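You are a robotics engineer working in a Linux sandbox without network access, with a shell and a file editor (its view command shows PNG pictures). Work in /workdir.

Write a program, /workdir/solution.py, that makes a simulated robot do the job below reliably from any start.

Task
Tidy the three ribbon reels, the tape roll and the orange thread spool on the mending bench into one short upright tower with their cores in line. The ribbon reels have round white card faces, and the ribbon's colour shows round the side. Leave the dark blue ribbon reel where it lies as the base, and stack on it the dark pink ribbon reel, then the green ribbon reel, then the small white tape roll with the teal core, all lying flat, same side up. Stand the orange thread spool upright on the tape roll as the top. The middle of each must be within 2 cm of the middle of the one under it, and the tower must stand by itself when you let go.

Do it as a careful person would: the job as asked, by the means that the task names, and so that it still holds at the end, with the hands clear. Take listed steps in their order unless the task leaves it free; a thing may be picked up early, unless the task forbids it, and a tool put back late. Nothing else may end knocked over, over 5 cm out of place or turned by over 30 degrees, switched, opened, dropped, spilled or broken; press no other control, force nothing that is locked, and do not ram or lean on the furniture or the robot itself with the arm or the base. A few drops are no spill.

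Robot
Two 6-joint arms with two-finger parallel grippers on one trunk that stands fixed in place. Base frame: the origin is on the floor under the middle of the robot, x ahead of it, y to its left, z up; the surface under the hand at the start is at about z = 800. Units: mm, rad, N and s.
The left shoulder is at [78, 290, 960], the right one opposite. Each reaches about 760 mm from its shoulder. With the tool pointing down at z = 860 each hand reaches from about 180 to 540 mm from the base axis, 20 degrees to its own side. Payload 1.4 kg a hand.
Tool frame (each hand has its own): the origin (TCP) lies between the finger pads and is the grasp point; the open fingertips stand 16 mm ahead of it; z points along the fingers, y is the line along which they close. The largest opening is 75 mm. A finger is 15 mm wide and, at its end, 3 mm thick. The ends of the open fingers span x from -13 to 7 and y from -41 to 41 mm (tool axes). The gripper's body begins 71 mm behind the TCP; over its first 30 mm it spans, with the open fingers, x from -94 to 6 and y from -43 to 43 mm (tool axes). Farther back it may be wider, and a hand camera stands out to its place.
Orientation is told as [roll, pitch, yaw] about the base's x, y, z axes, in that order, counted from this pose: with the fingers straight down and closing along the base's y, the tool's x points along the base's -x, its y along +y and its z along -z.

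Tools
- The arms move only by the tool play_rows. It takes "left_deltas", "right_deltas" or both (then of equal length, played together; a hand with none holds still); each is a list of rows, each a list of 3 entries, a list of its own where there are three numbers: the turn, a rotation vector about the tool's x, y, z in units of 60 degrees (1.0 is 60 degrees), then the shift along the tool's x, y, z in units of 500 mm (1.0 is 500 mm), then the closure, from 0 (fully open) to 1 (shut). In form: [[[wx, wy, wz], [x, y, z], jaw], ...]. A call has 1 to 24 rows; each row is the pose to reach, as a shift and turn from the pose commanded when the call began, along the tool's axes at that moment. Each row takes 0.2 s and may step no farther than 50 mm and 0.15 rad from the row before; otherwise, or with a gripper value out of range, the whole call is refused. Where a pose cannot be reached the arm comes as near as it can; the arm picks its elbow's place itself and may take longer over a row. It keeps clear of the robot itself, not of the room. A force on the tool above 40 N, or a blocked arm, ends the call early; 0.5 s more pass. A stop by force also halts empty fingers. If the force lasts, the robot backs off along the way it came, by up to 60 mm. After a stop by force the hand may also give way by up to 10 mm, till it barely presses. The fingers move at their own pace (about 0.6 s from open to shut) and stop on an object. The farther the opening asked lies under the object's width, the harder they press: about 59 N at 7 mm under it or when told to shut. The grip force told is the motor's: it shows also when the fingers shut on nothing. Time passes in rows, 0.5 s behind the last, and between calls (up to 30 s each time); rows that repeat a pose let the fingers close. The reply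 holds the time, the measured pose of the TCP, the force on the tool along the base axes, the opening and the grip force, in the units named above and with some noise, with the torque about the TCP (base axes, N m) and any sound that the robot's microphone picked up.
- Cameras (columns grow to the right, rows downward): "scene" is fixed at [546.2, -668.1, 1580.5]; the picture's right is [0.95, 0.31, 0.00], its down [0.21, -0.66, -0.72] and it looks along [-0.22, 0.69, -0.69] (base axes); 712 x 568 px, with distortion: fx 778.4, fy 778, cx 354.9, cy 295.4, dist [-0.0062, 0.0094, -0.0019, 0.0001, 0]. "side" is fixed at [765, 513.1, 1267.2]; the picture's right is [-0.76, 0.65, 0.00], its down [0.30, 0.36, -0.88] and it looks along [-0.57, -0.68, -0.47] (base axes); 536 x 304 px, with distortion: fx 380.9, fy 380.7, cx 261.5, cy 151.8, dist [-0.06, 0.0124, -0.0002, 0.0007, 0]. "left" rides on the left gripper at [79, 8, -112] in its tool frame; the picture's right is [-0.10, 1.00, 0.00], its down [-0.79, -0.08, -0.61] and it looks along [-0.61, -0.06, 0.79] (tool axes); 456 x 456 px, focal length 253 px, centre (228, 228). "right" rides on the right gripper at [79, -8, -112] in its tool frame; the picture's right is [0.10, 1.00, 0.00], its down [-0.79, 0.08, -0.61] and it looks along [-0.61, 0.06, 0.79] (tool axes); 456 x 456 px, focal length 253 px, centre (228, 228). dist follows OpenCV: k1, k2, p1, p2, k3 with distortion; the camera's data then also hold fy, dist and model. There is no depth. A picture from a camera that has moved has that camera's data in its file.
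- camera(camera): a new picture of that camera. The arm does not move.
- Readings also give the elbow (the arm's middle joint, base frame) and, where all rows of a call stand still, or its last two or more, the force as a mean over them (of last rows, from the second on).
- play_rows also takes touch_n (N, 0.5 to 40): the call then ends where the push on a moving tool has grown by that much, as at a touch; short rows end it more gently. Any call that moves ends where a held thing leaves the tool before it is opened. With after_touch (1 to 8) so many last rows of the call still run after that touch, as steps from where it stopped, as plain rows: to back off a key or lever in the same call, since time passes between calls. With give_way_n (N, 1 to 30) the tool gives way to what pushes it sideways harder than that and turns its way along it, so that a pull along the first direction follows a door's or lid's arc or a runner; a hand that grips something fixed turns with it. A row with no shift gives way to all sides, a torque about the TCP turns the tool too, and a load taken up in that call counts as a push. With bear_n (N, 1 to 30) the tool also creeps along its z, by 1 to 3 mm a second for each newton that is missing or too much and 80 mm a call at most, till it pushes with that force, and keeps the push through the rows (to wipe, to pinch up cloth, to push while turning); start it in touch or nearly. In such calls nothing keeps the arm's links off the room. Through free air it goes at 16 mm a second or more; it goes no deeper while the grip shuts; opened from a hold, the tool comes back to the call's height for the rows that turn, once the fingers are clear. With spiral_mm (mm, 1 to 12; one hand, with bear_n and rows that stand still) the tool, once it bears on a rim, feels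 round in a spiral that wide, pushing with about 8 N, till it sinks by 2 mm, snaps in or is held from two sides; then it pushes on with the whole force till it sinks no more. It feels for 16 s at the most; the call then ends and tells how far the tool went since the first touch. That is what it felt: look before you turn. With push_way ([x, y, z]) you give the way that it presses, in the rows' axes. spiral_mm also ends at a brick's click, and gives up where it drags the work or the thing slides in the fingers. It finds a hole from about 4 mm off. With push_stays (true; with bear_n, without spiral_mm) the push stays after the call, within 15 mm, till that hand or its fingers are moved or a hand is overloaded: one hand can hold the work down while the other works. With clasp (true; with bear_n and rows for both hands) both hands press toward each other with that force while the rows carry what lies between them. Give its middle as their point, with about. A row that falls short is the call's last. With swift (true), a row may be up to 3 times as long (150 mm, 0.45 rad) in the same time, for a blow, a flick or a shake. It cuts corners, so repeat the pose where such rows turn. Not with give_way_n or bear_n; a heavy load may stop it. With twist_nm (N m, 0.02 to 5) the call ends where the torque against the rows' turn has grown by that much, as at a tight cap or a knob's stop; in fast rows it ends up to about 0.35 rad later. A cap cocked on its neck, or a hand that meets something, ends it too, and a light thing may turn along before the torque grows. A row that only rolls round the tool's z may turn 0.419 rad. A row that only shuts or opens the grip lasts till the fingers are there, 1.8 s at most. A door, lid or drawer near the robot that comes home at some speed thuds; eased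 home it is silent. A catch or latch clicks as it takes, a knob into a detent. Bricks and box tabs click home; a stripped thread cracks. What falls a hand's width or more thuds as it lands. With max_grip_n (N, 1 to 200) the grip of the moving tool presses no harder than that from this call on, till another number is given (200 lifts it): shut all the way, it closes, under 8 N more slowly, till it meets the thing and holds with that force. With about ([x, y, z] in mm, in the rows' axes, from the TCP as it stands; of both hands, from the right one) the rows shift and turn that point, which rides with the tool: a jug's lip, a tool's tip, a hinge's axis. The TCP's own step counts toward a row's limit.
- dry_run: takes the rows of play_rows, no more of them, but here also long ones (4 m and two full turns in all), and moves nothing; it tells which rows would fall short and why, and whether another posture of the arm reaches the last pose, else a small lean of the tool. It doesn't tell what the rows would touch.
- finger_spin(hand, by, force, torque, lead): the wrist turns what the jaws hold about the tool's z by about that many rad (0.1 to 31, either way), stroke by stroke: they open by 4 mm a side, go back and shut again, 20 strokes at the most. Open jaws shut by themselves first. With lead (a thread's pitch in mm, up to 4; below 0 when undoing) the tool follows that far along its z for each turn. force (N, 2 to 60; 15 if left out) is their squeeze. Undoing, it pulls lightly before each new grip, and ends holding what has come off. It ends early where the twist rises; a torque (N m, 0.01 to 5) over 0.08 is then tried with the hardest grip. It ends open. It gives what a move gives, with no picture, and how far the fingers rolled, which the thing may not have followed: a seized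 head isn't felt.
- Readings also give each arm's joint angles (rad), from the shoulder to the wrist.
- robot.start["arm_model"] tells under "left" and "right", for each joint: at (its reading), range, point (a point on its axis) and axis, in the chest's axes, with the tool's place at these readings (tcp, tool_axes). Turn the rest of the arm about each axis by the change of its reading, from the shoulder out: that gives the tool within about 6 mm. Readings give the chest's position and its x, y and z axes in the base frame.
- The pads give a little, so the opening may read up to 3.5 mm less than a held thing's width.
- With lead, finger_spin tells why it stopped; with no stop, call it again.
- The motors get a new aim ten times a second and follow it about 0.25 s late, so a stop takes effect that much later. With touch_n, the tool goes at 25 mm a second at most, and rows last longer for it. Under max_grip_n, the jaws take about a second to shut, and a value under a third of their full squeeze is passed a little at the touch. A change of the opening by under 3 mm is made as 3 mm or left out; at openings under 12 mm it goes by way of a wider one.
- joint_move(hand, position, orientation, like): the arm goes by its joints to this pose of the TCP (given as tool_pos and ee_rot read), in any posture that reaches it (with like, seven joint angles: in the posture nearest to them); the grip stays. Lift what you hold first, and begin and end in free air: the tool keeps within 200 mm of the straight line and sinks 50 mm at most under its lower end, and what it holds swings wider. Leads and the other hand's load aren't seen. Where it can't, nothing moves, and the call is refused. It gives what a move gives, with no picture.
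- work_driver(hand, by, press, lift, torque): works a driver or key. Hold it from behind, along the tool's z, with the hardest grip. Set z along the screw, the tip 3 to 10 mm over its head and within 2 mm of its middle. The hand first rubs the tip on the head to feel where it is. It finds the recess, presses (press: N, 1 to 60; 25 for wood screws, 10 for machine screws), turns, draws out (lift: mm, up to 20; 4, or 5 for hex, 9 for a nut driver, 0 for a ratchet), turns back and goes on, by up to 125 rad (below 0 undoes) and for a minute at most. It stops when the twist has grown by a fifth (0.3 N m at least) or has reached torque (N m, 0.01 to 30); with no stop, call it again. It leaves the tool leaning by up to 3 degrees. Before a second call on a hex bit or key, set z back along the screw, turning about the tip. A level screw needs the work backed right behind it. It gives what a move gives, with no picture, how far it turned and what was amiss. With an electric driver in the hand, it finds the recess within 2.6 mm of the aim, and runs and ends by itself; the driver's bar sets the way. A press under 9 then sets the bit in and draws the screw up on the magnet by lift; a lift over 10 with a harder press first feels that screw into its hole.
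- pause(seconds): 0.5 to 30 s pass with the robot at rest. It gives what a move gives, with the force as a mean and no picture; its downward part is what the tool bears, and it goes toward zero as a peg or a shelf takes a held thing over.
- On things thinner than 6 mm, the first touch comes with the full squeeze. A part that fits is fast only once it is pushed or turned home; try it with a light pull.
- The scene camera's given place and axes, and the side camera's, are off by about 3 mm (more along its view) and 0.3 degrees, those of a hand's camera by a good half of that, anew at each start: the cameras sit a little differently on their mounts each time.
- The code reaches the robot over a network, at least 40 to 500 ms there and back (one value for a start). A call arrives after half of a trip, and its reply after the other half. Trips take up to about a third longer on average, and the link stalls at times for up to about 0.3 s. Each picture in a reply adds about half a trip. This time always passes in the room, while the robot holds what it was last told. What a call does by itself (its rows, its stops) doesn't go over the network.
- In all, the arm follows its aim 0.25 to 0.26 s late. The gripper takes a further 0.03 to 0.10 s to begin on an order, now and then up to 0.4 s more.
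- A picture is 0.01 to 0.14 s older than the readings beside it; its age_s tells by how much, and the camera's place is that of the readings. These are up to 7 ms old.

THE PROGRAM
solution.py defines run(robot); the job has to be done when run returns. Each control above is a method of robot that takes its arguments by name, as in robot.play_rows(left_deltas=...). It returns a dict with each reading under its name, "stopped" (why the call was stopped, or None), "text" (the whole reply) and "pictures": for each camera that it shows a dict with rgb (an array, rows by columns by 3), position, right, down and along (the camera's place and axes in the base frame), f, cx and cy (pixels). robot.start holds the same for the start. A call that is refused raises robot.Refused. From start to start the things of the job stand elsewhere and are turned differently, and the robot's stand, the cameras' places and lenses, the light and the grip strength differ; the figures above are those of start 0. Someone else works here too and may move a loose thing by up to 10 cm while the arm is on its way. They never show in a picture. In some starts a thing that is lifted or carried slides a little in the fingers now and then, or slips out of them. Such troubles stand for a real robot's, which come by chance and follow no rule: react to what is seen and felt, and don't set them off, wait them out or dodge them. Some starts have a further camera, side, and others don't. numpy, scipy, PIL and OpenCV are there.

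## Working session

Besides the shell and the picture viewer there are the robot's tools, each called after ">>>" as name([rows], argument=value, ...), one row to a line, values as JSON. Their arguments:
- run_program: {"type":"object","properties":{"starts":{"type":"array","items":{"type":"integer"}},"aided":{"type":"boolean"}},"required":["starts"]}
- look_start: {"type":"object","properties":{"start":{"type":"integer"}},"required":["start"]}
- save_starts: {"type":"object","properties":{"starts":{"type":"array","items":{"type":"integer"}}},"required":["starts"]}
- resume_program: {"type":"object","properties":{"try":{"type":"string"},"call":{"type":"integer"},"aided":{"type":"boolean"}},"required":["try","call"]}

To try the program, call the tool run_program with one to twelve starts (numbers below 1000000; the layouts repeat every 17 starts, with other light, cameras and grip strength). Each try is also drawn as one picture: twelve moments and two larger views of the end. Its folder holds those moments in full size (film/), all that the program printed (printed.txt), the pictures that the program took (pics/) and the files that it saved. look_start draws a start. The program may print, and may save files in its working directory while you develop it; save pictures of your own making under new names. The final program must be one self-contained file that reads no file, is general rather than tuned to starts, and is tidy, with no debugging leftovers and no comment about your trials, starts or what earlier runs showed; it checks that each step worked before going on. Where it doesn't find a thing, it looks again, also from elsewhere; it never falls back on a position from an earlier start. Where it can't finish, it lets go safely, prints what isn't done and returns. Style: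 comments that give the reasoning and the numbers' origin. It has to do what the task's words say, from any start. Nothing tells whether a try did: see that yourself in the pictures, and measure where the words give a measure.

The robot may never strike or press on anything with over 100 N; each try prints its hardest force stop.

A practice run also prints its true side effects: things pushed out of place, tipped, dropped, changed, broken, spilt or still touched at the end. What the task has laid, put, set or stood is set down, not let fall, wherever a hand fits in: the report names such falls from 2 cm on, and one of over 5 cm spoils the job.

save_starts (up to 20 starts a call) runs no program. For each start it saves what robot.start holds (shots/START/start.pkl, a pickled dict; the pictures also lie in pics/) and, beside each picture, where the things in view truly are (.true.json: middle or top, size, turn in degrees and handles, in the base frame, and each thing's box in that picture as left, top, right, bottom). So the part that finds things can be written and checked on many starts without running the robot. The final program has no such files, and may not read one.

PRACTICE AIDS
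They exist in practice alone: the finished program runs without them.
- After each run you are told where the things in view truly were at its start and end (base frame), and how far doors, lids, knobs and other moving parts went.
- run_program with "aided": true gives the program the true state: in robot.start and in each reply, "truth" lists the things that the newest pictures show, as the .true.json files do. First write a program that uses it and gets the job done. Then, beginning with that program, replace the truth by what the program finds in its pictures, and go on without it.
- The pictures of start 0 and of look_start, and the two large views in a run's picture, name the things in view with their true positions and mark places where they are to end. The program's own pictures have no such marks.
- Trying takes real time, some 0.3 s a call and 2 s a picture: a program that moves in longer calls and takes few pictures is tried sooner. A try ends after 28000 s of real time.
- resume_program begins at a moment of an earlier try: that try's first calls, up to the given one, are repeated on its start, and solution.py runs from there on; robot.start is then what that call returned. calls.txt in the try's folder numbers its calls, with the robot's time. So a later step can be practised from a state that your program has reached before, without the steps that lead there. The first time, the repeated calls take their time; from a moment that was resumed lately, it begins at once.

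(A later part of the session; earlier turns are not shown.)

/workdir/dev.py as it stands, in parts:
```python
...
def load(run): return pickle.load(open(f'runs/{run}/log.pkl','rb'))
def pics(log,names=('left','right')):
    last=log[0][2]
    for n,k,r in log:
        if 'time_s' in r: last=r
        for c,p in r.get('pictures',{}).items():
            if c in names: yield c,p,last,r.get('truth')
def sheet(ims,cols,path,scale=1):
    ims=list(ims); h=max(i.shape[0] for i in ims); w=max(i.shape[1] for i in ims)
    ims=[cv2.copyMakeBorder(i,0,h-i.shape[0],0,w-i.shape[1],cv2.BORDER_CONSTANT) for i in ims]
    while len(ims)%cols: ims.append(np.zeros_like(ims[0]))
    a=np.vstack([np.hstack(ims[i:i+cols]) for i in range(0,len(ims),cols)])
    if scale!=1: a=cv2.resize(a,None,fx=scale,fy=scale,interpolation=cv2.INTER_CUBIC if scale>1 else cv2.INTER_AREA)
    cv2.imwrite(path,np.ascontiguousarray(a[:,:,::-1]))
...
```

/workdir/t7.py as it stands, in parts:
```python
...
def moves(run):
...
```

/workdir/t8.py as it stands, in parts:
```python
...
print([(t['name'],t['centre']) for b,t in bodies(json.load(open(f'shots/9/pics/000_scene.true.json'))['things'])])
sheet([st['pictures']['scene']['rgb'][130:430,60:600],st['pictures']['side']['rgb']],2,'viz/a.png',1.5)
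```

>>> run_program(starts=[2,8,9,11,13], aided=true)

```text
start 2: the program ran to its end; ended at 225 s after 114 calls; force stops 0; side effects: none; picture: runs/006_start2/film.png
truly, at the start (base frame, mm): ribbon reel middle [439.0, -94.0, 812.0], turned -95.0 degrees; ribbon reel middle [613.0, -87.0, 812.0], turned -83.0 degrees; ribbon reel middle [395.0, 206.0, 812.0], turned -61.0 degrees; surgical tape roll middle [564.0, 187.0, 806.0], turned 16.0 degrees; thread spool middle [536.0, -56.0, 825.0], turned 141.0 degrees
truly, at the end (base frame, mm): ribbon reel middle [613.0, -91.0, 836.0], turned -103.0 degrees; ribbon reel middle [614.0, -87.0, 812.0], turned -83.0 degrees; ribbon reel middle [609.0, -95.0, 860.0], turned -92.0 degrees; surgical tape roll middle [618.0, -99.0, 878.0], turned -8.0 degrees; thread spool middle [624.0, -97.0, 910.0], turned 171.0 degrees; leather tag middle [680.0, -390.0, 802.0], turned 87.0 degrees; tailor chalk middle [677.0, 422.0, 803.0], turned 110.0 degrees
truly, parts that move: mending chest top right drawer slides from 0 (shut) to 384 (open) mm: 0 at the start, 0 to 0 on the way, 0 at the end; sewing machine power switch turns from 0 (shut) to 36 (open) degrees: -0 at the start, -0 to -0 on the way, -0 at the end; sewing speed dial turns from 0 (shut) to 120 (open) degrees: 60 at the start, 60 to 60 on the way, 60 at the end; sewing start button slides from 0 (shut) to 3 (open) mm: -0 at the start, -0 to -0 on the way, -0 at the end; presser foot slides from 0 (shut) to 26 (open) mm: 0.1 at the start, 0.1 to 0.1 on the way, 0.1 at the end; eyelet press plunger slides from 0 (shut) to 29 (open) mm: -0 at the start, -0 to -0 on the way, -0 at the end; sewing machine handwheel turns from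 0 (shut) to 360 (open) degrees: 0 at the start, 0 to 0 on the way, 0 at the end; bobbin winder lever turns from 0 (shut) to 36 (open) degrees: -0 at the start, -0 to -0 on the way, -0 at the end
 ': [610, -85, 824], 'green': [607, -88, 848], 'tape ': [612, -93, 872], 'spool': [621, -92, 885]} []
The tower stands.

start 8: the program ran to its end; ended at 223 s after 120 calls; force stops 0; side effects: none; picture: runs/006_start8/film.png
truly, at the start (base frame, mm): ribbon reel middle [406.0, -177.0, 812.0], turned -136.0 degrees; ribbon reel middle [461.0, -7.0, 812.0], turned -76.0 degrees; ribbon reel middle [332.0, 173.0, 812.0], turned 154.0 degrees; surgical tape roll middle [613.0, 139.0, 806.0], turned 81.0 degrees; thread spool middle [606.0, -17.0, 825.0], turned 55.0 degrees; leather tag middle [580.0, -390.0, 802.0], turned 87.0 degrees; empty bobbin middle [600.0, -310.0, 806.0], turned 90.0 degrees; eyelet press plunger middle [680.0, -490.0, 984.0], slid to -0.0 (shut 0.0, open 29.0); notions chest top left drawer middle [470.0, -579.0, 634.0], slid to 0.0 (shut 0.0, open 384.0); cloth patch middle [606.0, 253.0, 801.0], its own corners [[670.0, 184.0, 801.0], [673.0, 312.0, 802.0], [546.0, 320.0, 803.0], [543.0, 192.0, 802.0]], 100% lying open; sewing start button middle [695.0, 90.0, 970.0], slid to -0.0 (shut 0.0, open 3.0); leather tag middle [665.0, -390.0, 802.0], turned 96.0 degrees
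truly, at the end (base frame, mm): ribbon reel middle [458.0, -11.0, 836.0], turned -119.0 degrees; ribbon reel middle [461.0, -7.0, 812.0], turned -76.0 degrees; ribbon reel middle [454.0, -9.0, 860.0], turned 142.0 degrees; surgical tape roll middle [459.0, -10.0, 878.0], turned 39.0 degrees; thread spool middle [453.0, -12.0, 910.0], turned 64.0 degrees; tailor chalk middle [577.0, 423.0, 803.0], turned 110.0 degrees; leather tag middle [580.0, -390.0, 802.0], turned 87.0 degrees; empty bobbin middle [600.0, -310.0, 806.0], turned 90.0 degrees; eyelet press plunger middle [680.0, -490.0, 984.0], slid to -0.0 (shut 0.0, open 29.0); cloth patch middle [606.0, 253.0, 801.0], its own corners [[670.0, 184.0, 801.0], [673.0, 312.0, 802.0], [546.0, 320.0, 803.0], [543.0, 192.0, 802.0]], 100% lying open; notions chest top left drawer middle [470.0, -579.0, 634.0], slid to 0.0 (shut 0.0, open 384.0); leather tag middle [665.0, -390.0, 802.0], turned 96.0 degrees; empty bobbin middle [650.0, -310.0, 806.0], turned 90.0 degrees; clothes press dial middle [592.0, 730.0, 826.0], turned to 0.0 degrees (shut 0.0, open 120.0)
truly, parts that move: eyelet press plunger slides from 0 (shut) to 29 (open) mm: -0 at the start, -0 to -0 on the way, -0 at the end; notions chest top left drawer slides from 0 (shut) to 384 (open) mm: 0 at the start, 0 to 0 on the way, 0 at the end; sewing start button slides from 0 (shut) to 3 (open) mm: -0 at the start, -0 to -0 on the way, -0 at the end; mending chest top right drawer slides from 0 (shut) to 384 (open) mm: 0 at the start, 0 to 0 on the way, 0 at the end; clothes press dial turns from 0 (shut) to 120 (open) degrees: 0 at the start, 0 to 0 on the way, 0 at the end; sewing machine power switch turns from 0 (shut) to 36 (open) degrees: -0 at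 the start, -0 to -0 on the way, -0 at the end; sewing speed dial turns from 0 (shut) to 120 (open) degrees: 60 at the start, 60 to 60 on the way, 60 at the end; sewing machine handwheel turns from 0 (shut) to 360 (open) degrees: 0 at the start, 0 to 0 on the way, 0 at the end
nk ': [457, -9, 824], 'green': [454, -6, 848], 'tape ': [456, -10, 872], 'spool': [454, -11, 885]} []
The tower stands.

start 9: the program ran to its end; ended at 979 s after 522 calls; force stops 0; side effects: none; picture: runs/006_start9/film.png
truly, at the start (base frame, mm): ribbon reel middle [356.0, -114.0, 812.0], turned -119.0 degrees; ribbon reel middle [517.0, 123.0, 812.0], turned 173.0 degrees; ribbon reel middle [385.0, 182.0, 812.0], turned -43.0 degrees; surgical tape roll middle [606.0, 140.0, 806.0], turned -177.0 degrees; thread spool middle [540.0, 41.0, 825.0], turned -137.0 degrees; sewing speed dial middle [672.0, -95.0, 1010.0], turned to 60.0 degrees (shut 0.0, open 120.0); sewing start button middle [695.0, 190.0, 970.0], slid to -0.0 (shut 0.0, open 3.0); empty bobbin middle [600.0, -210.0, 806.0], turned 90.0 degrees; sewing machine power switch middle [671.0, -95.0, 882.0], turned to -0.0 degrees (shut 0.0, open 36.0); cloth patch middle [606.0, 353.0, 801.0], its own corners [[670.0, 284.0, 801.0], [672.0, 412.0, 802.0], [546.0, 420.0, 803.0], [543.0, 292.0, 802.0]], 100% lying open; leather tag middle [580.0, -290.0, 802.0], turned 87.0 degrees; wound bobbin middle [692.0, 190.0, 852.0], turned 90.0 degrees
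truly, at the end (base frame, mm): ribbon reel middle [514.0, 125.0, 836.0], turned -87.0 degrees; ribbon reel middle [517.0, 123.0, 812.0], turned 173.0 degrees; ribbon reel middle [510.0, 126.0, 860.0], turned -45.0 degrees; surgical tape roll middle [606.0, 140.0, 806.0], turned -177.0 degrees; thread spool middle [540.0, 41.0, 825.0], turned -137.0 degrees; cloth patch middle [606.0, 353.0, 801.0], its own corners [[670.0, 284.0, 801.0], [672.0, 412.0, 802.0], [546.0, 420.0, 803.0], [543.0, 292.0, 802.0]], 100% lying open; leather tag middle [580.0, -290.0, 802.0], turned 87.0 degrees; notions chest top left drawer middle [470.0, -478.0, 634.0], slid to 0.0 (shut 0.0, open 384.0); eyelet press plunger middle [680.0, -390.0, 984.0], slid to -0.0 (shut 0.0, open 29.0); empty bobbin middle [600.0, -210.0, 806.0], turned 90.0 degrees; leather tag middle [665.0, -290.0, 802.0], turned 96.0 degrees
truly, parts that move: sewing speed dial turns from 0 (shut) to 120 (open) degrees: 60 at the start, 60 to 60 on the way, 60 at the end; sewing start button slides from 0 (shut) to 3 (open) mm: -0 at the start, -0 to -0 on the way, -0 at the end; sewing machine power switch turns from 0 (shut) to 36 (open) degrees: -0 at the start, -0 to -0 on the way, -0 at the end; eyelet press plunger slides from 0 (shut) to 29 (open) mm: -0 at the start, -0 to -0 on the way, -0 at the end; sewing machine handwheel turns from 0 (shut) to 360 (open) degrees: 0 at the start, 0 to 0 on the way, 0 at the end; presser foot slides from 0 (shut) to 26 (open) mm: 0.1 at the start, 0.1 to 0.1 on the way, 0.1 at the end; bobbin winder turns from 0 (shut) to 360 (open) degrees: 0 at the start, 0 to 0 on the way, 0 at the end; bobbin winder lever turns from 0 (shut) to 36 (open) degrees: -0 at the start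, -0 to -0 on the way, -0 at the end
ean [-0.5  0.3  0. ] sup 100 17
Setback: the tape roll is not where it was
Not done: tape roll, spool not in the tower.

start 11: the program ran to its end; ended at 164 s after 107 calls; force stops 0; side effects: none; picture: runs/006_start11/film.png
truly, at the start (base frame, mm): ribbon reel middle [535.0, -103.0, 812.0], turned -26.0 degrees; ribbon reel middle [542.0, -10.0, 812.0], turned 2.0 degrees; ribbon reel middle [559.0, 113.0, 812.0], turned -73.0 degrees; surgical tape roll middle [641.0, 120.0, 806.0], turned -150.0 degrees; thread spool middle [662.0, 19.0, 825.0], turned 148.0 degrees; empty bobbin middle [650.0, -260.0, 806.0], turned 90.0 degrees; sewing speed dial middle [722.0, -145.0, 1010.0], turned to 60.0 degrees (shut 0.0, open 120.0); leather tag middle [630.0, -340.0, 802.0], turned 87.0 degrees; sewing machine power switch middle [721.0, -145.0, 882.0], turned to -0.0 degrees (shut 0.0, open 36.0); cloth patch middle [656.0, 303.0, 801.0], its own corners [[720.0, 234.0, 801.0], [723.0, 362.0, 802.0], [596.0, 370.0, 803.0], [593.0, 242.0, 802.0]], 100% lying open
truly, at the end (base frame, mm): ribbon reel middle [537.0, -13.0, 836.0], turned -27.0 degrees; ribbon reel middle [542.0, -10.0, 812.0], turned 2.0 degrees; ribbon reel middle [536.0, -11.0, 860.0], turned -85.0 degrees; surgical tape roll middle [545.0, -15.0, 878.0], turned -176.0 degrees; thread spool middle [542.0, -10.0, 910.0], turned 130.0 degrees; leather tag middle [630.0, -340.0, 802.0], turned 87.0 degrees; notions chest top left drawer middle [520.0, -528.0, 634.0], slid to 0.0 (shut 0.0, open 384.0); cloth patch middle [656.0, 303.0, 801.0], its own corners [[720.0, 234.0, 801.0], [723.0, 362.0, 802.0], [596.0, 370.0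, 803.0], [593.0, 242.0, 802.0]], 100% lying open; empty bobbin middle [650.0, -260.0, 806.0], turned 90.0 degrees; eyelet press plunger middle [730.0, -440.0, 984.0], slid to -0.0 (shut 0.0, open 29.0)
truly, parts that move: sewing speed dial turns from 0 (shut) to 120 (open) degrees: 60 at the start, 60 to 60 on the way, 60 at the end; sewing machine power switch turns from 0 (shut) to 36 (open) degrees: -0 at the start, -0 to -0 on the way, -0 at the end; mending chest top right drawer slides from 0 (shut) to 384 (open) mm: 0 at the start, 0 to 0 on the way, 0 at the end; sewing machine handwheel turns from 0 (shut) to 360 (open) degrees: 0 at the start, 0 to 0 on the way, 0 at the end; bobbin winder lever turns from 0 (shut) to 36 (open) degrees: -0 at the start, -0 to -0 on the way, -0 at the end; sewing start button slides from 0 (shut) to 3 (open) mm: -0 at the start, -0 to -0 on the way, -0 at the end; presser foot slides from 0 (shut) to 26 (open) mm: 0.1 at the start, 0.1 to 0.1 on the way, 0.1 at the end; eyelet press plunger slides from 0 (shut) to 29 (open) mm: -0 at the start, -0 to -0 on the way, -0 at the end
 ': [536, -21, 824], 'green': [535, -19, 848], 'tape ': [541, -19, 872], 'spool': [540, -17, 885]} []
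The tower stands.

start 13: the program ran to its end; ended at 165 s after 116 calls; force stops 0; side effects: surgical tape roll is still touched; picture: runs/006_start13/film.png
truly, at the start (base frame, mm): ribbon reel middle [537.0, -41.0, 812.0], turned -145.0 degrees; ribbon reel middle [641.0, 12.0, 812.0], turned -74.0 degrees; ribbon reel middle [438.0, 113.0, 812.0], turned 175.0 degrees; surgical tape roll middle [629.0, 94.0, 806.0], turned 173.0 degrees; thread spool middle [668.0, -109.0, 825.0], turned 162.0 degrees; sewing speed dial middle [722.0, -145.0, 1010.0], turned to 60.0 degrees (shut 0.0, open 120.0); empty bobbin middle [650.0, -260.0, 806.0], turned 90.0 degrees; sewing machine power switch middle [720.0, -145.0, 882.0], turned to -0.0 degrees (shut 0.0, open 36.0); leather tag middle [630.0, -340.0, 802.0], turned 87.0 degrees
truly, at the end (base frame, mm): ribbon reel middle [642.0, 15.0, 836.0], turned -155.0 degrees; ribbon reel middle [641.0, 12.0, 812.0], turned -74.0 degrees; ribbon reel middle [642.0, 14.0, 860.0], turned 156.0 degrees; surgical tape roll middle [582.0, 43.0, 924.0], turned 167.0 degrees; thread spool middle [668.0, -109.0, 825.0], turned 162.0 degrees; sewing start button middle [745.0, 140.0, 970.0], slid to -0.0 (shut 0.0, open 3.0); wound bobbin middle [742.0, 140.0, 852.0], turned 90.0 degrees; sewing machine middle [800.0, 0.0, 948.0], turned -90.0 degrees; sewing machine power switch middle [720.0, -145.0, 882.0], turned to -0.0 degrees (shut 0.0, open 36.0); sewing speed dial middle [722.0, -145.0, 1010.0], turned to 60.0 degrees (shut 0.0, open 120.0); presser foot middle [810.0, 166.0, 920.0], slid to 0.1 (shut 0.0, open 26.0); bobbin winder middle [820.0, -120.0, 1084.0], turned to 0.0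 degrees (shut 0.0, open 360.0); empty bobbin middle [650.0, -260.0, 806.0], turned 90.0 degrees; bobbin winder lever middle [797.0, -165.0, 1090.0], turned to -0.0 degrees (shut 0.0, open 36.0); sewing machine handwheel middle [800.0, -212.0, 1020.0], turned to 0.0 degrees (shut 0.0, open 360.0); empty bobbin middle [700.0, -260.0, 806.0], turned 90.0 degrees
truly, parts that move: sewing speed dial turns from 0 (shut) to 120 (open) degrees: 60 at the start, 60 to 60 on the way, 60 at the end; sewing machine power switch turns from 0 (shut) to 36 (open) degrees: -0 at the start, -0 to -0 on the way, -0 at the end; notions chest top left drawer slides from 0 (shut) to 384 (open) mm: 0 at the start, 0 to 0 on the way, 0 at the end; eyelet press plunger slides from 0 (shut) to 29 (open) mm: -0 at the start, -0 to -0 on the way, -0 at the end; sewing start button slides from 0 (shut) to 3 (open) mm: -0 at the start, -0 to -0 on the way, -0 at the end; sewing machine handwheel turns from 0 (shut) to 360 (open) degrees: 0 at the start, 0 to 0 on the way, 0 at the end; presser foot slides from 0 (shut) to 26 (open) mm: 0.1 at the start, 0.1 to 0.1 on the way, 0.1 at the end; mending chest top right drawer slides from 0 (shut) to 384 (open) mm: 0 at the start, 0 to 0 on the way, 0 at the end
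.py", line 54, in _answer
Refused: row 1 steps farther than a row can; nothing moved
```

```bash
cd /workdir && grep -c Setback runs/006*/out.txt; grep -v '\[\]$' runs/006_start13/out.txt | tail -52 | cut -c1-170 | grep -v '^    [a-z~^]' ; echo; grep -v '\[\]$' runs/006_start9/out.txt | grep -A14 -m1 'PLAN tape' | cut -c1-170
```

```text
runs/006_start11/out.txt:0
runs/006_start13/out.txt:8
runs/006_start2/out.txt:0
runs/006_start8/out.txt:0
runs/006_start9/out.txt:46
      #106 scene [([614.0, 26.0, 940.0], 2)]
      #107 side [([617.0, 25.0, 945.0], 3)]
Setback: there is no place for the tape roll
      #109 left [([610.0, 29.0, 970.0], 3)]
      #110 scene [([612.0, 28.0, 972.0], 4)]
Setback: there is no place for the tape roll
      #112 left [([602.0, 33.0, 958.0], 1)]
Setback: there is no place for the tape roll
      #115 left [([591.0, 38.0, 941.0], 5)]
Setback: there is no place for the tape roll
CRASH Traceback (most recent call last):
  File "solution.py", line 1319, in build
  File "solution.py", line 1251, in deliver
<run_path>.Setback: there is no place for the tape roll

During handling of the above exception, another exception occurred:

Traceback (most recent call last):
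  File "solution.py", line 1384, in run
  File "solution.py", line 1346, in run
  File "solution.py", line 1338, in build
  File "solution.py", line 1300, in regroup
  File "solution.py", line 1072, in rise
  File "solution.py", line 584, in go
  File "solution.py", line 581, in follow
  File "solution.py", line 552, in play
  File "solution.py", line 1372, in f
Refused: row 1 steps farther than a row can; nothing moved


PLAN tape roll left cost 13.9 tilt 35.0 grip 11.0 spot None
  see tape roll off [ 0.5  1.9 -0.7] lean [ 0.2 -0.9  0. ] sup 97 30
  see tape roll off [-0.  -1.1 -0.9] lean [-0.1 -0.   0. ] sup 100 10
Setback: the tape roll is not where it was
PLAN tape roll left cost 13.9 tilt 35.0 grip 11.0 spot None
  see tape roll off [ 1.3 -1.8 -1.8] lean [-0.6  0.5  0. ] sup 100 18
Setback: the tape roll is not where it was
PLAN tape roll left cost 13.9 tilt 35.0 grip 11.0 spot None
  see tape roll off [ 0.2 -1.4 -1. ] lean [-0.5  0.8  0. ] sup 100 16
Setback: the tape roll is not where it was
PLAN tape roll left cost 13.9 tilt 35.0 grip 11.0 spot None
  see tape roll off [-0.6 -1.   0. ] lean [-0.3  0.3  0. ] sup 100 23
  see tape roll off [ 0.6  1.4 -0.2] lean [-0.2 -0.   0. ] sup 100 15
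Setback: the tape roll is not where it was
PLAN tape roll left cost 13.9 tilt 35.0 grip 11.0 spot None
```

```bash
cd /workdir && grep -v '\[\]$' runs/006_start13/out.txt | grep -A26 -m1 'PLAN tape' | cut -c1-170; grep -n -A4 -m1 'PLAN tape' runs/006_start9/out.txt | grep '#'; grep -A70 -m1 'PLAN tape' runs/006_start2/out.txt | grep -v '\[\]$' | cut -c1-150; grep -m1 -A3 'PLAN tape' runs/006_start9/out.txt
```

```text
PLAN tape roll left cost 10.7 tilt 50.0 grip 11.0 spot None
  see tape roll off [-1.7 -1.6 -3.8] lean [ 0.4 -0.9  0. ] sup 100 75
  see tape roll off [ 1.6 -0.2 -0.1] lean [-0.1  0.8  0. ] sup 97 73
   miss [-0.1 -1.   1.3]
  see tape roll off [ 2.1 -1.  -1.2] lean [ 0.1 -2.9  0. ] sup 77 58
   miss [-3.1 -0.5  1.4]
  see tape roll off [0.8 0.3 0.4] lean [ 0.2 -0.9  0. ] sup 73 55
   miss [ 0.2 -1.2 -0.8]
      #97 left [([619.0, 96.0, 825.0], 1)]
  held off [-1.8 -0.1 -0. ] lean [-2.6 -1.8  0. ] sup 72 54 w 40.2
      #99 left [([626.0, 21.0, 911.0], 2)]
  held off [-2.4  0.9  1.5] lean [ 2.9  4.2 -0. ] sup 76 57 w 40.2
  see green reel off [ 6.7 -1.3  3. ] lean [ 0.6  3.5 -0. ] sup 86 90
      #101 left [([651.0, 8.0, 918.0], 3)]
  held off [-1.   0.5  0.2] lean [-1.3 -2.6  0. ] sup 96 47 w 40.2
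  see green reel off [0. 0. 0.] lean [0. 0. 0.] sup 0 0
Setback: the green reel is not where it was
      #103 left [([626.0, 21.0, 922.0], 2)]
Setback: there is no place for the tape roll
      #105 left [([612.0, 28.0, 935.0], 2)]
      #106 scene [([614.0, 26.0, 940.0], 2)]
      #107 side [([617.0, 25.0, 945.0], 3)]
Setback: there is no place for the tape roll
      #109 left [([610.0, 29.0, 970.0], 3)]
      #110 scene [([612.0, 28.0, 972.0], 4)]
Setback: there is no place for the tape roll
      #112 left [([602.0, 33.0, 958.0], 1)]
61-      #54 left []
63-      #55 scene []
64-      #56 side []
PLAN tape roll left cost 9.3 tilt 50.0 grip 11.0 spot None
  see tape roll off [  2.9 -10.6  10.6] lean [ 0.8  2.4 -0. ] sup 100 75
  see tape roll off [ 1.1 -0.7 -0.6] lean [ 0.1  0.8 -0. ] sup 92 69
   miss [-3.5 -0.4 -2.8]
  see tape roll off [0.9 2.  0.7] lean [-0.  -0.1  0. ] sup 85 64
   miss [ 0.5 -1.5  1.8]
      #67 left [([553.0, 188.0, 827.0], 1)]
  held off [-1.5 -2.2 -0.9] lean [ 0.5  0.9 -0. ] sup 86 64 w 41.1
      #71 left [([599.0, -75.0, 914.0], 2)]
  held off [-2.7  3.2  0.4] lean [-0.6 -0.4  0. ] sup 80 60 w 41.1
  see green reel off [ -3.3 -11.6   1.3] lean [ 0.5 -0.1  0. ] sup 97 104
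      #73 left [([605.0, -91.0, 894.0], 1)]
  held off [-0.7  0.5  0.2] lean [ 0.4 -0.   0. ] sup 75 56 w 41.1
  see green reel off [-0.3 -0.5  0.8] lean [-0.1 -0.   0. ] sup 92 98
      #75 left [([608.0, -95.0, 860.0], 0), ([609.0, -97.0, 881.0], 0)]
  held off [-0.9  0.8  0.2] lean [ 0.6  0.6 -0. ] sup 96 54 w 41.1
   miss [-0.7 -0.8  3.9]
      #77 left [([613.0, -91.0, 836.0], 0), ([614.0, -100.0, 878.0], 0)]
  held off [-0.7  0.5  0.1] lean [ 0.3  0.9 -0. ] sup 84 47 w 41.1
   miss [ 4.2 -0.8  2. ]
      #79 left [([613.0, -100.0, 879.0], 1)]
  held off [-0.2  0.2  0. ] lean [ 0.7  1.2 -0. ] sup 82 46 w 41.1
   miss [ 3.3 -1.2  3.1]
      #81 left [([610.0, -99.0, 879.0], 1)]
  held off [0. 0. 0.] lean [ 0.1  0.3 -0. ] sup 85 47 w 41.1
   miss [0.3 0.7 2.8]
      #85 left [([612.0, -101.0, 878.0], 0)]
  measure tape roll [ 2.4 -2.   2.6] sup 80 43
PLAN spool right cost 1.6 tilt 40.0 grip 0.0 spot None
  see spool off [ 0.4  5.  -0.9] lean [-1.6  0.7  0. ] sup 95 70
  see spool off [ 0.7 -1.5  0.3] lean [-0.1  0.1  0. ] sup 88 63
   miss [-2.2 -0.4 -3.6]
  see spool off [ 2.1  1.3 -0.2] lean [-0.3 -0.4  0. ] sup 91 68
   miss [-4.  -2.9 -1.2]
      #99 right [([524.0, -63.0, 841.0], 1)]
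  held off [-1.1 -3.2  0.5] lean [ 1.  -1.3  0. ] sup 87 65 w 28.5
      #101 right [([601.0, -97.0, 938.0], 2)]
  held off [-5.3 -2.2 -5.3] lean [ 2.8 -6.7  0. ] sup 71 60 w 28.2
  see green reel off [ 0.6 -9.9  1.1] lean [ 1.6  0.5 -0. ] sup 91 70
      #103 right [([608.0, -102.0, 920.0], 7)]
  held off [ 0.6  0.1 -0.1] lean [ 1.2 -0.5  0. ] sup 69 52 w 28.2
  see green reel off [1.3 1.3 0.8] lean [-0.7  0.3  0. ] sup 99 71
  measure tape roll [ 0.3 -1.8  1.1] sup 100 25
      #105 right [([616.0, -100.0, 878.0], 0), ([617.0, -100.0, 912.0], 9)]
  held off [-0.3  0.2  0.2] lean [-0.8  0.2  0. ] sup 68 48 w 28.2
   miss [ 0.1 -0.9  3.2]
      #107 right [([609.0, -95.0, 860.0], 0), ([618.0, -99.0, 878.0], 0), ([619.0, -100.0, 912.0], 9)]
  held off [ 5.8  2.5 -1.2] lean [-4.5  8.5  0. ] sup 83 58 w 28.2
   miss [ 2.4 -1.   0.8]
      #110 right [([624.0, -97.0, 910.0], 0)]
  measure spool [ 1.2 -1.7  0.3] sup 91 63
The tower stands.
PLAN tape roll left cost 13.9 tilt 35.0 grip 11.0 spot None
      #54 left []
  see tape roll off [ 0.5  1.9 -0.7] lean [ 0.2 -0.9  0. ] sup 97 30
      #55 scene []
```

```bash
cd /workdir && cat > v2.py <<'E'
from dev import *
import sys
ims=[]
for a in sys.argv[1:]:
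    run,i=a.split(':'); log=load(run); i=int(i)
    p=list(log[i][2]['pictures'].values())[0]; im=p['rgb'][20:300,88:368].copy() if p['rgb'].shape[0]==456 else cv2.resize(p['rgb'],(280,280)); im=cv2.resize(im,None,fx=1.5,fy=1.5,interpolation=cv2.INTER_CUBIC); cv2.putText(im,a[4:],(5,20),0,.6,(255,0,0),2); ims.append(im)
sheet(ims,min(4,len(ims)),'viz/a.png')
E
grep -A12 -m1 'PLAN tape' runs/006_start13/out.txt | grep '#'; grep -A12 -m1 'PLAN tape' runs/006_start9/out.txt | grep '#'; python v2.py 006_start9:54 006_start9:58 006_start13:92 006_start13:99 006_start13:101 006_start2:77 006_start2:101 006_start2:107
```

```text
      #88 left []
      #90 left []
      #92 left []
      #94 left []
      #97 left [([619.0, 96.0, 825.0], 1)]
      #54 left []
      #55 scene []
      #56 side []
      #58 left []
      #63 scene []
      #66 left []
```

View /workdir/viz/a.png

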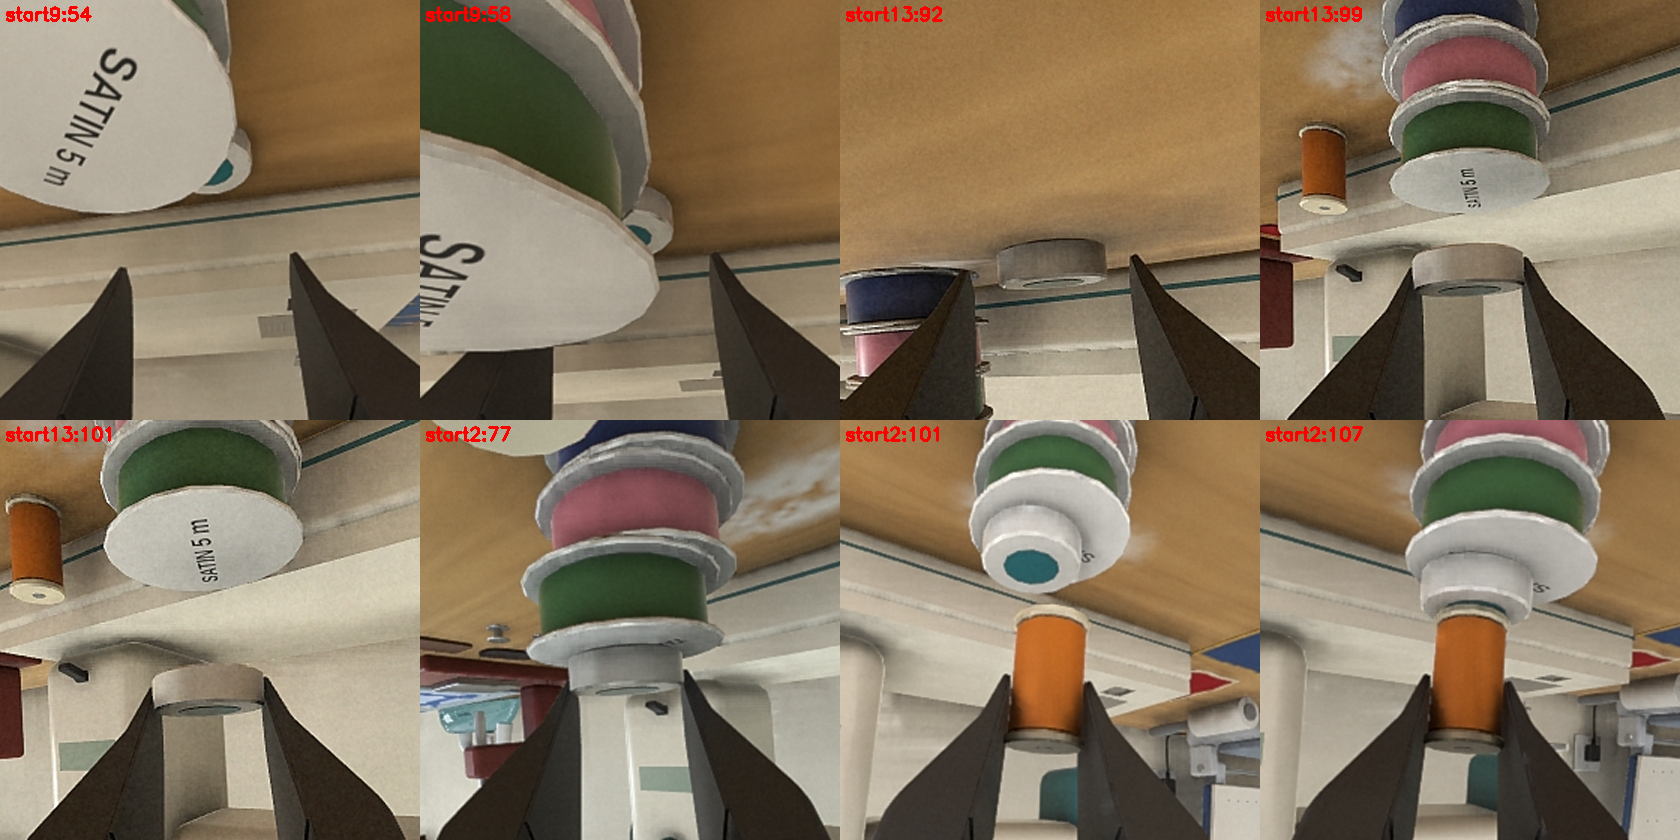

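```bash
cd /workdir && python - <<'E'
from t7 import *
np.set_printoptions(precision=3,suppress=True,linewidth=220)
log=load('006_start13')
for i,h,q0,a0,A,q1,e in moves('006_start13'):
    if 96<=i<=111:
        print(i,len(A),'aim',A[-1],'mine',q1,'read',np.array(log[i][2]['left_joint angles']),'err',e.round(0)); 
        if i in(98,100): print('   bends',A[:,2]); 
        t=[l for l in log[i][2]['text'].split('\n') if not l.startswith(('left_','right_','time','chest','truth'))]; print('   ',[x[:200] for x in t][:3])
print(log[0][2]['arm_model']['left']['range'])
E
```

```text
96 6 aim [-0.351  0.665  1.021  0.464  0.029 -0.011] mine [-0.351  0.646  1.011  0.461  0.029 -0.017] read [ 0.353  0.925  0.     1.253  0.22   1.6   -0.016] err [ 1. -0. -7.]
    ["left joints allow a turn about the tool's z of: [2.094, -2.094]"]
98 14 aim [-0.449  0.54   0.491  0.839 -0.015 -0.009] mine [-0.448  0.553  0.507  0.832 -0.006 -0.008] read [ 0.449  1.016  0.     0.75   0.59   1.564 -0.009] err [0. 2. 3.]
   bends [0.982 0.958 0.929 0.896 0.858 0.817 0.775 0.729 0.678 0.62  0.56  0.491 0.491 0.491]
    ["left joints allow a turn about the tool's z of: [2.094, -2.094]"]
100 5 aim [-0.459  0.336  0.15   1.012  0.023 -0.03 ] mine [-0.457  0.293  0.107  1.053  0.019 -0.021] read [ 0.457  1.274  0.     0.356  0.808  1.59  -0.021] err [ -4.   2. -15.]
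   bends [0.431 0.36  0.273 0.15  0.15 ]
    ["left joints allow a turn about the tool's z of: [1.92, -2.094]"]
102 5 aim [-0.457  0.377  0.194  1.04   0.021 -0.03 ] mine [-0.456  0.4    0.162  1.017  0.016 -0.028] read [ 0.457  1.169  0.     0.407  0.775  1.59  -0.026] err [10. -5. 29.]
    ["left joints allow a turn about the tool's z of: [1.92, -2.094]"]
104 5 aim [-0.454  0.441  0.166  1.061  0.02  -0.032] mine [-0.453  0.467  0.209  1.036  0.02  -0.032] read [ 0.454  1.1    0.     0.457  0.792  1.592 -0.031] err [0. 1. 4.]
    ["left joints allow a turn about the tool's z of: [1.92, -2.094]"]
108 5 aim [-0.453  0.494  0.164  1.095  0.018 -0.033] mine [-0.454  0.522  0.204  1.071  0.021 -0.031] read [ 0.454  1.047  0.     0.447  0.831  1.592 -0.031] err [-0. -0.  5.]
    ["left joints allow a turn about the tool's z of: [1.92, -2.094]"]
111 5 aim [-0.451  0.497  0.15   1.154  0.018 -0.034] mine [-0.452  0.501  0.168  1.148  0.02  -0.033] read [ 0.452  1.075  0.     0.4    0.913  1.592 -0.033] err [-1.  0. -4.]
    ["left joints allow a turn about the tool's z of: [1.92, -2.094]"]
[[-2.58309, 3.01942], [-1.53589, 2.05949], [0.0, 0.0], [0.03491, 3.05433], [-1.53589, 1.53589], [0.03491, 3.10669], [-2.05949, 2.05949]]
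```

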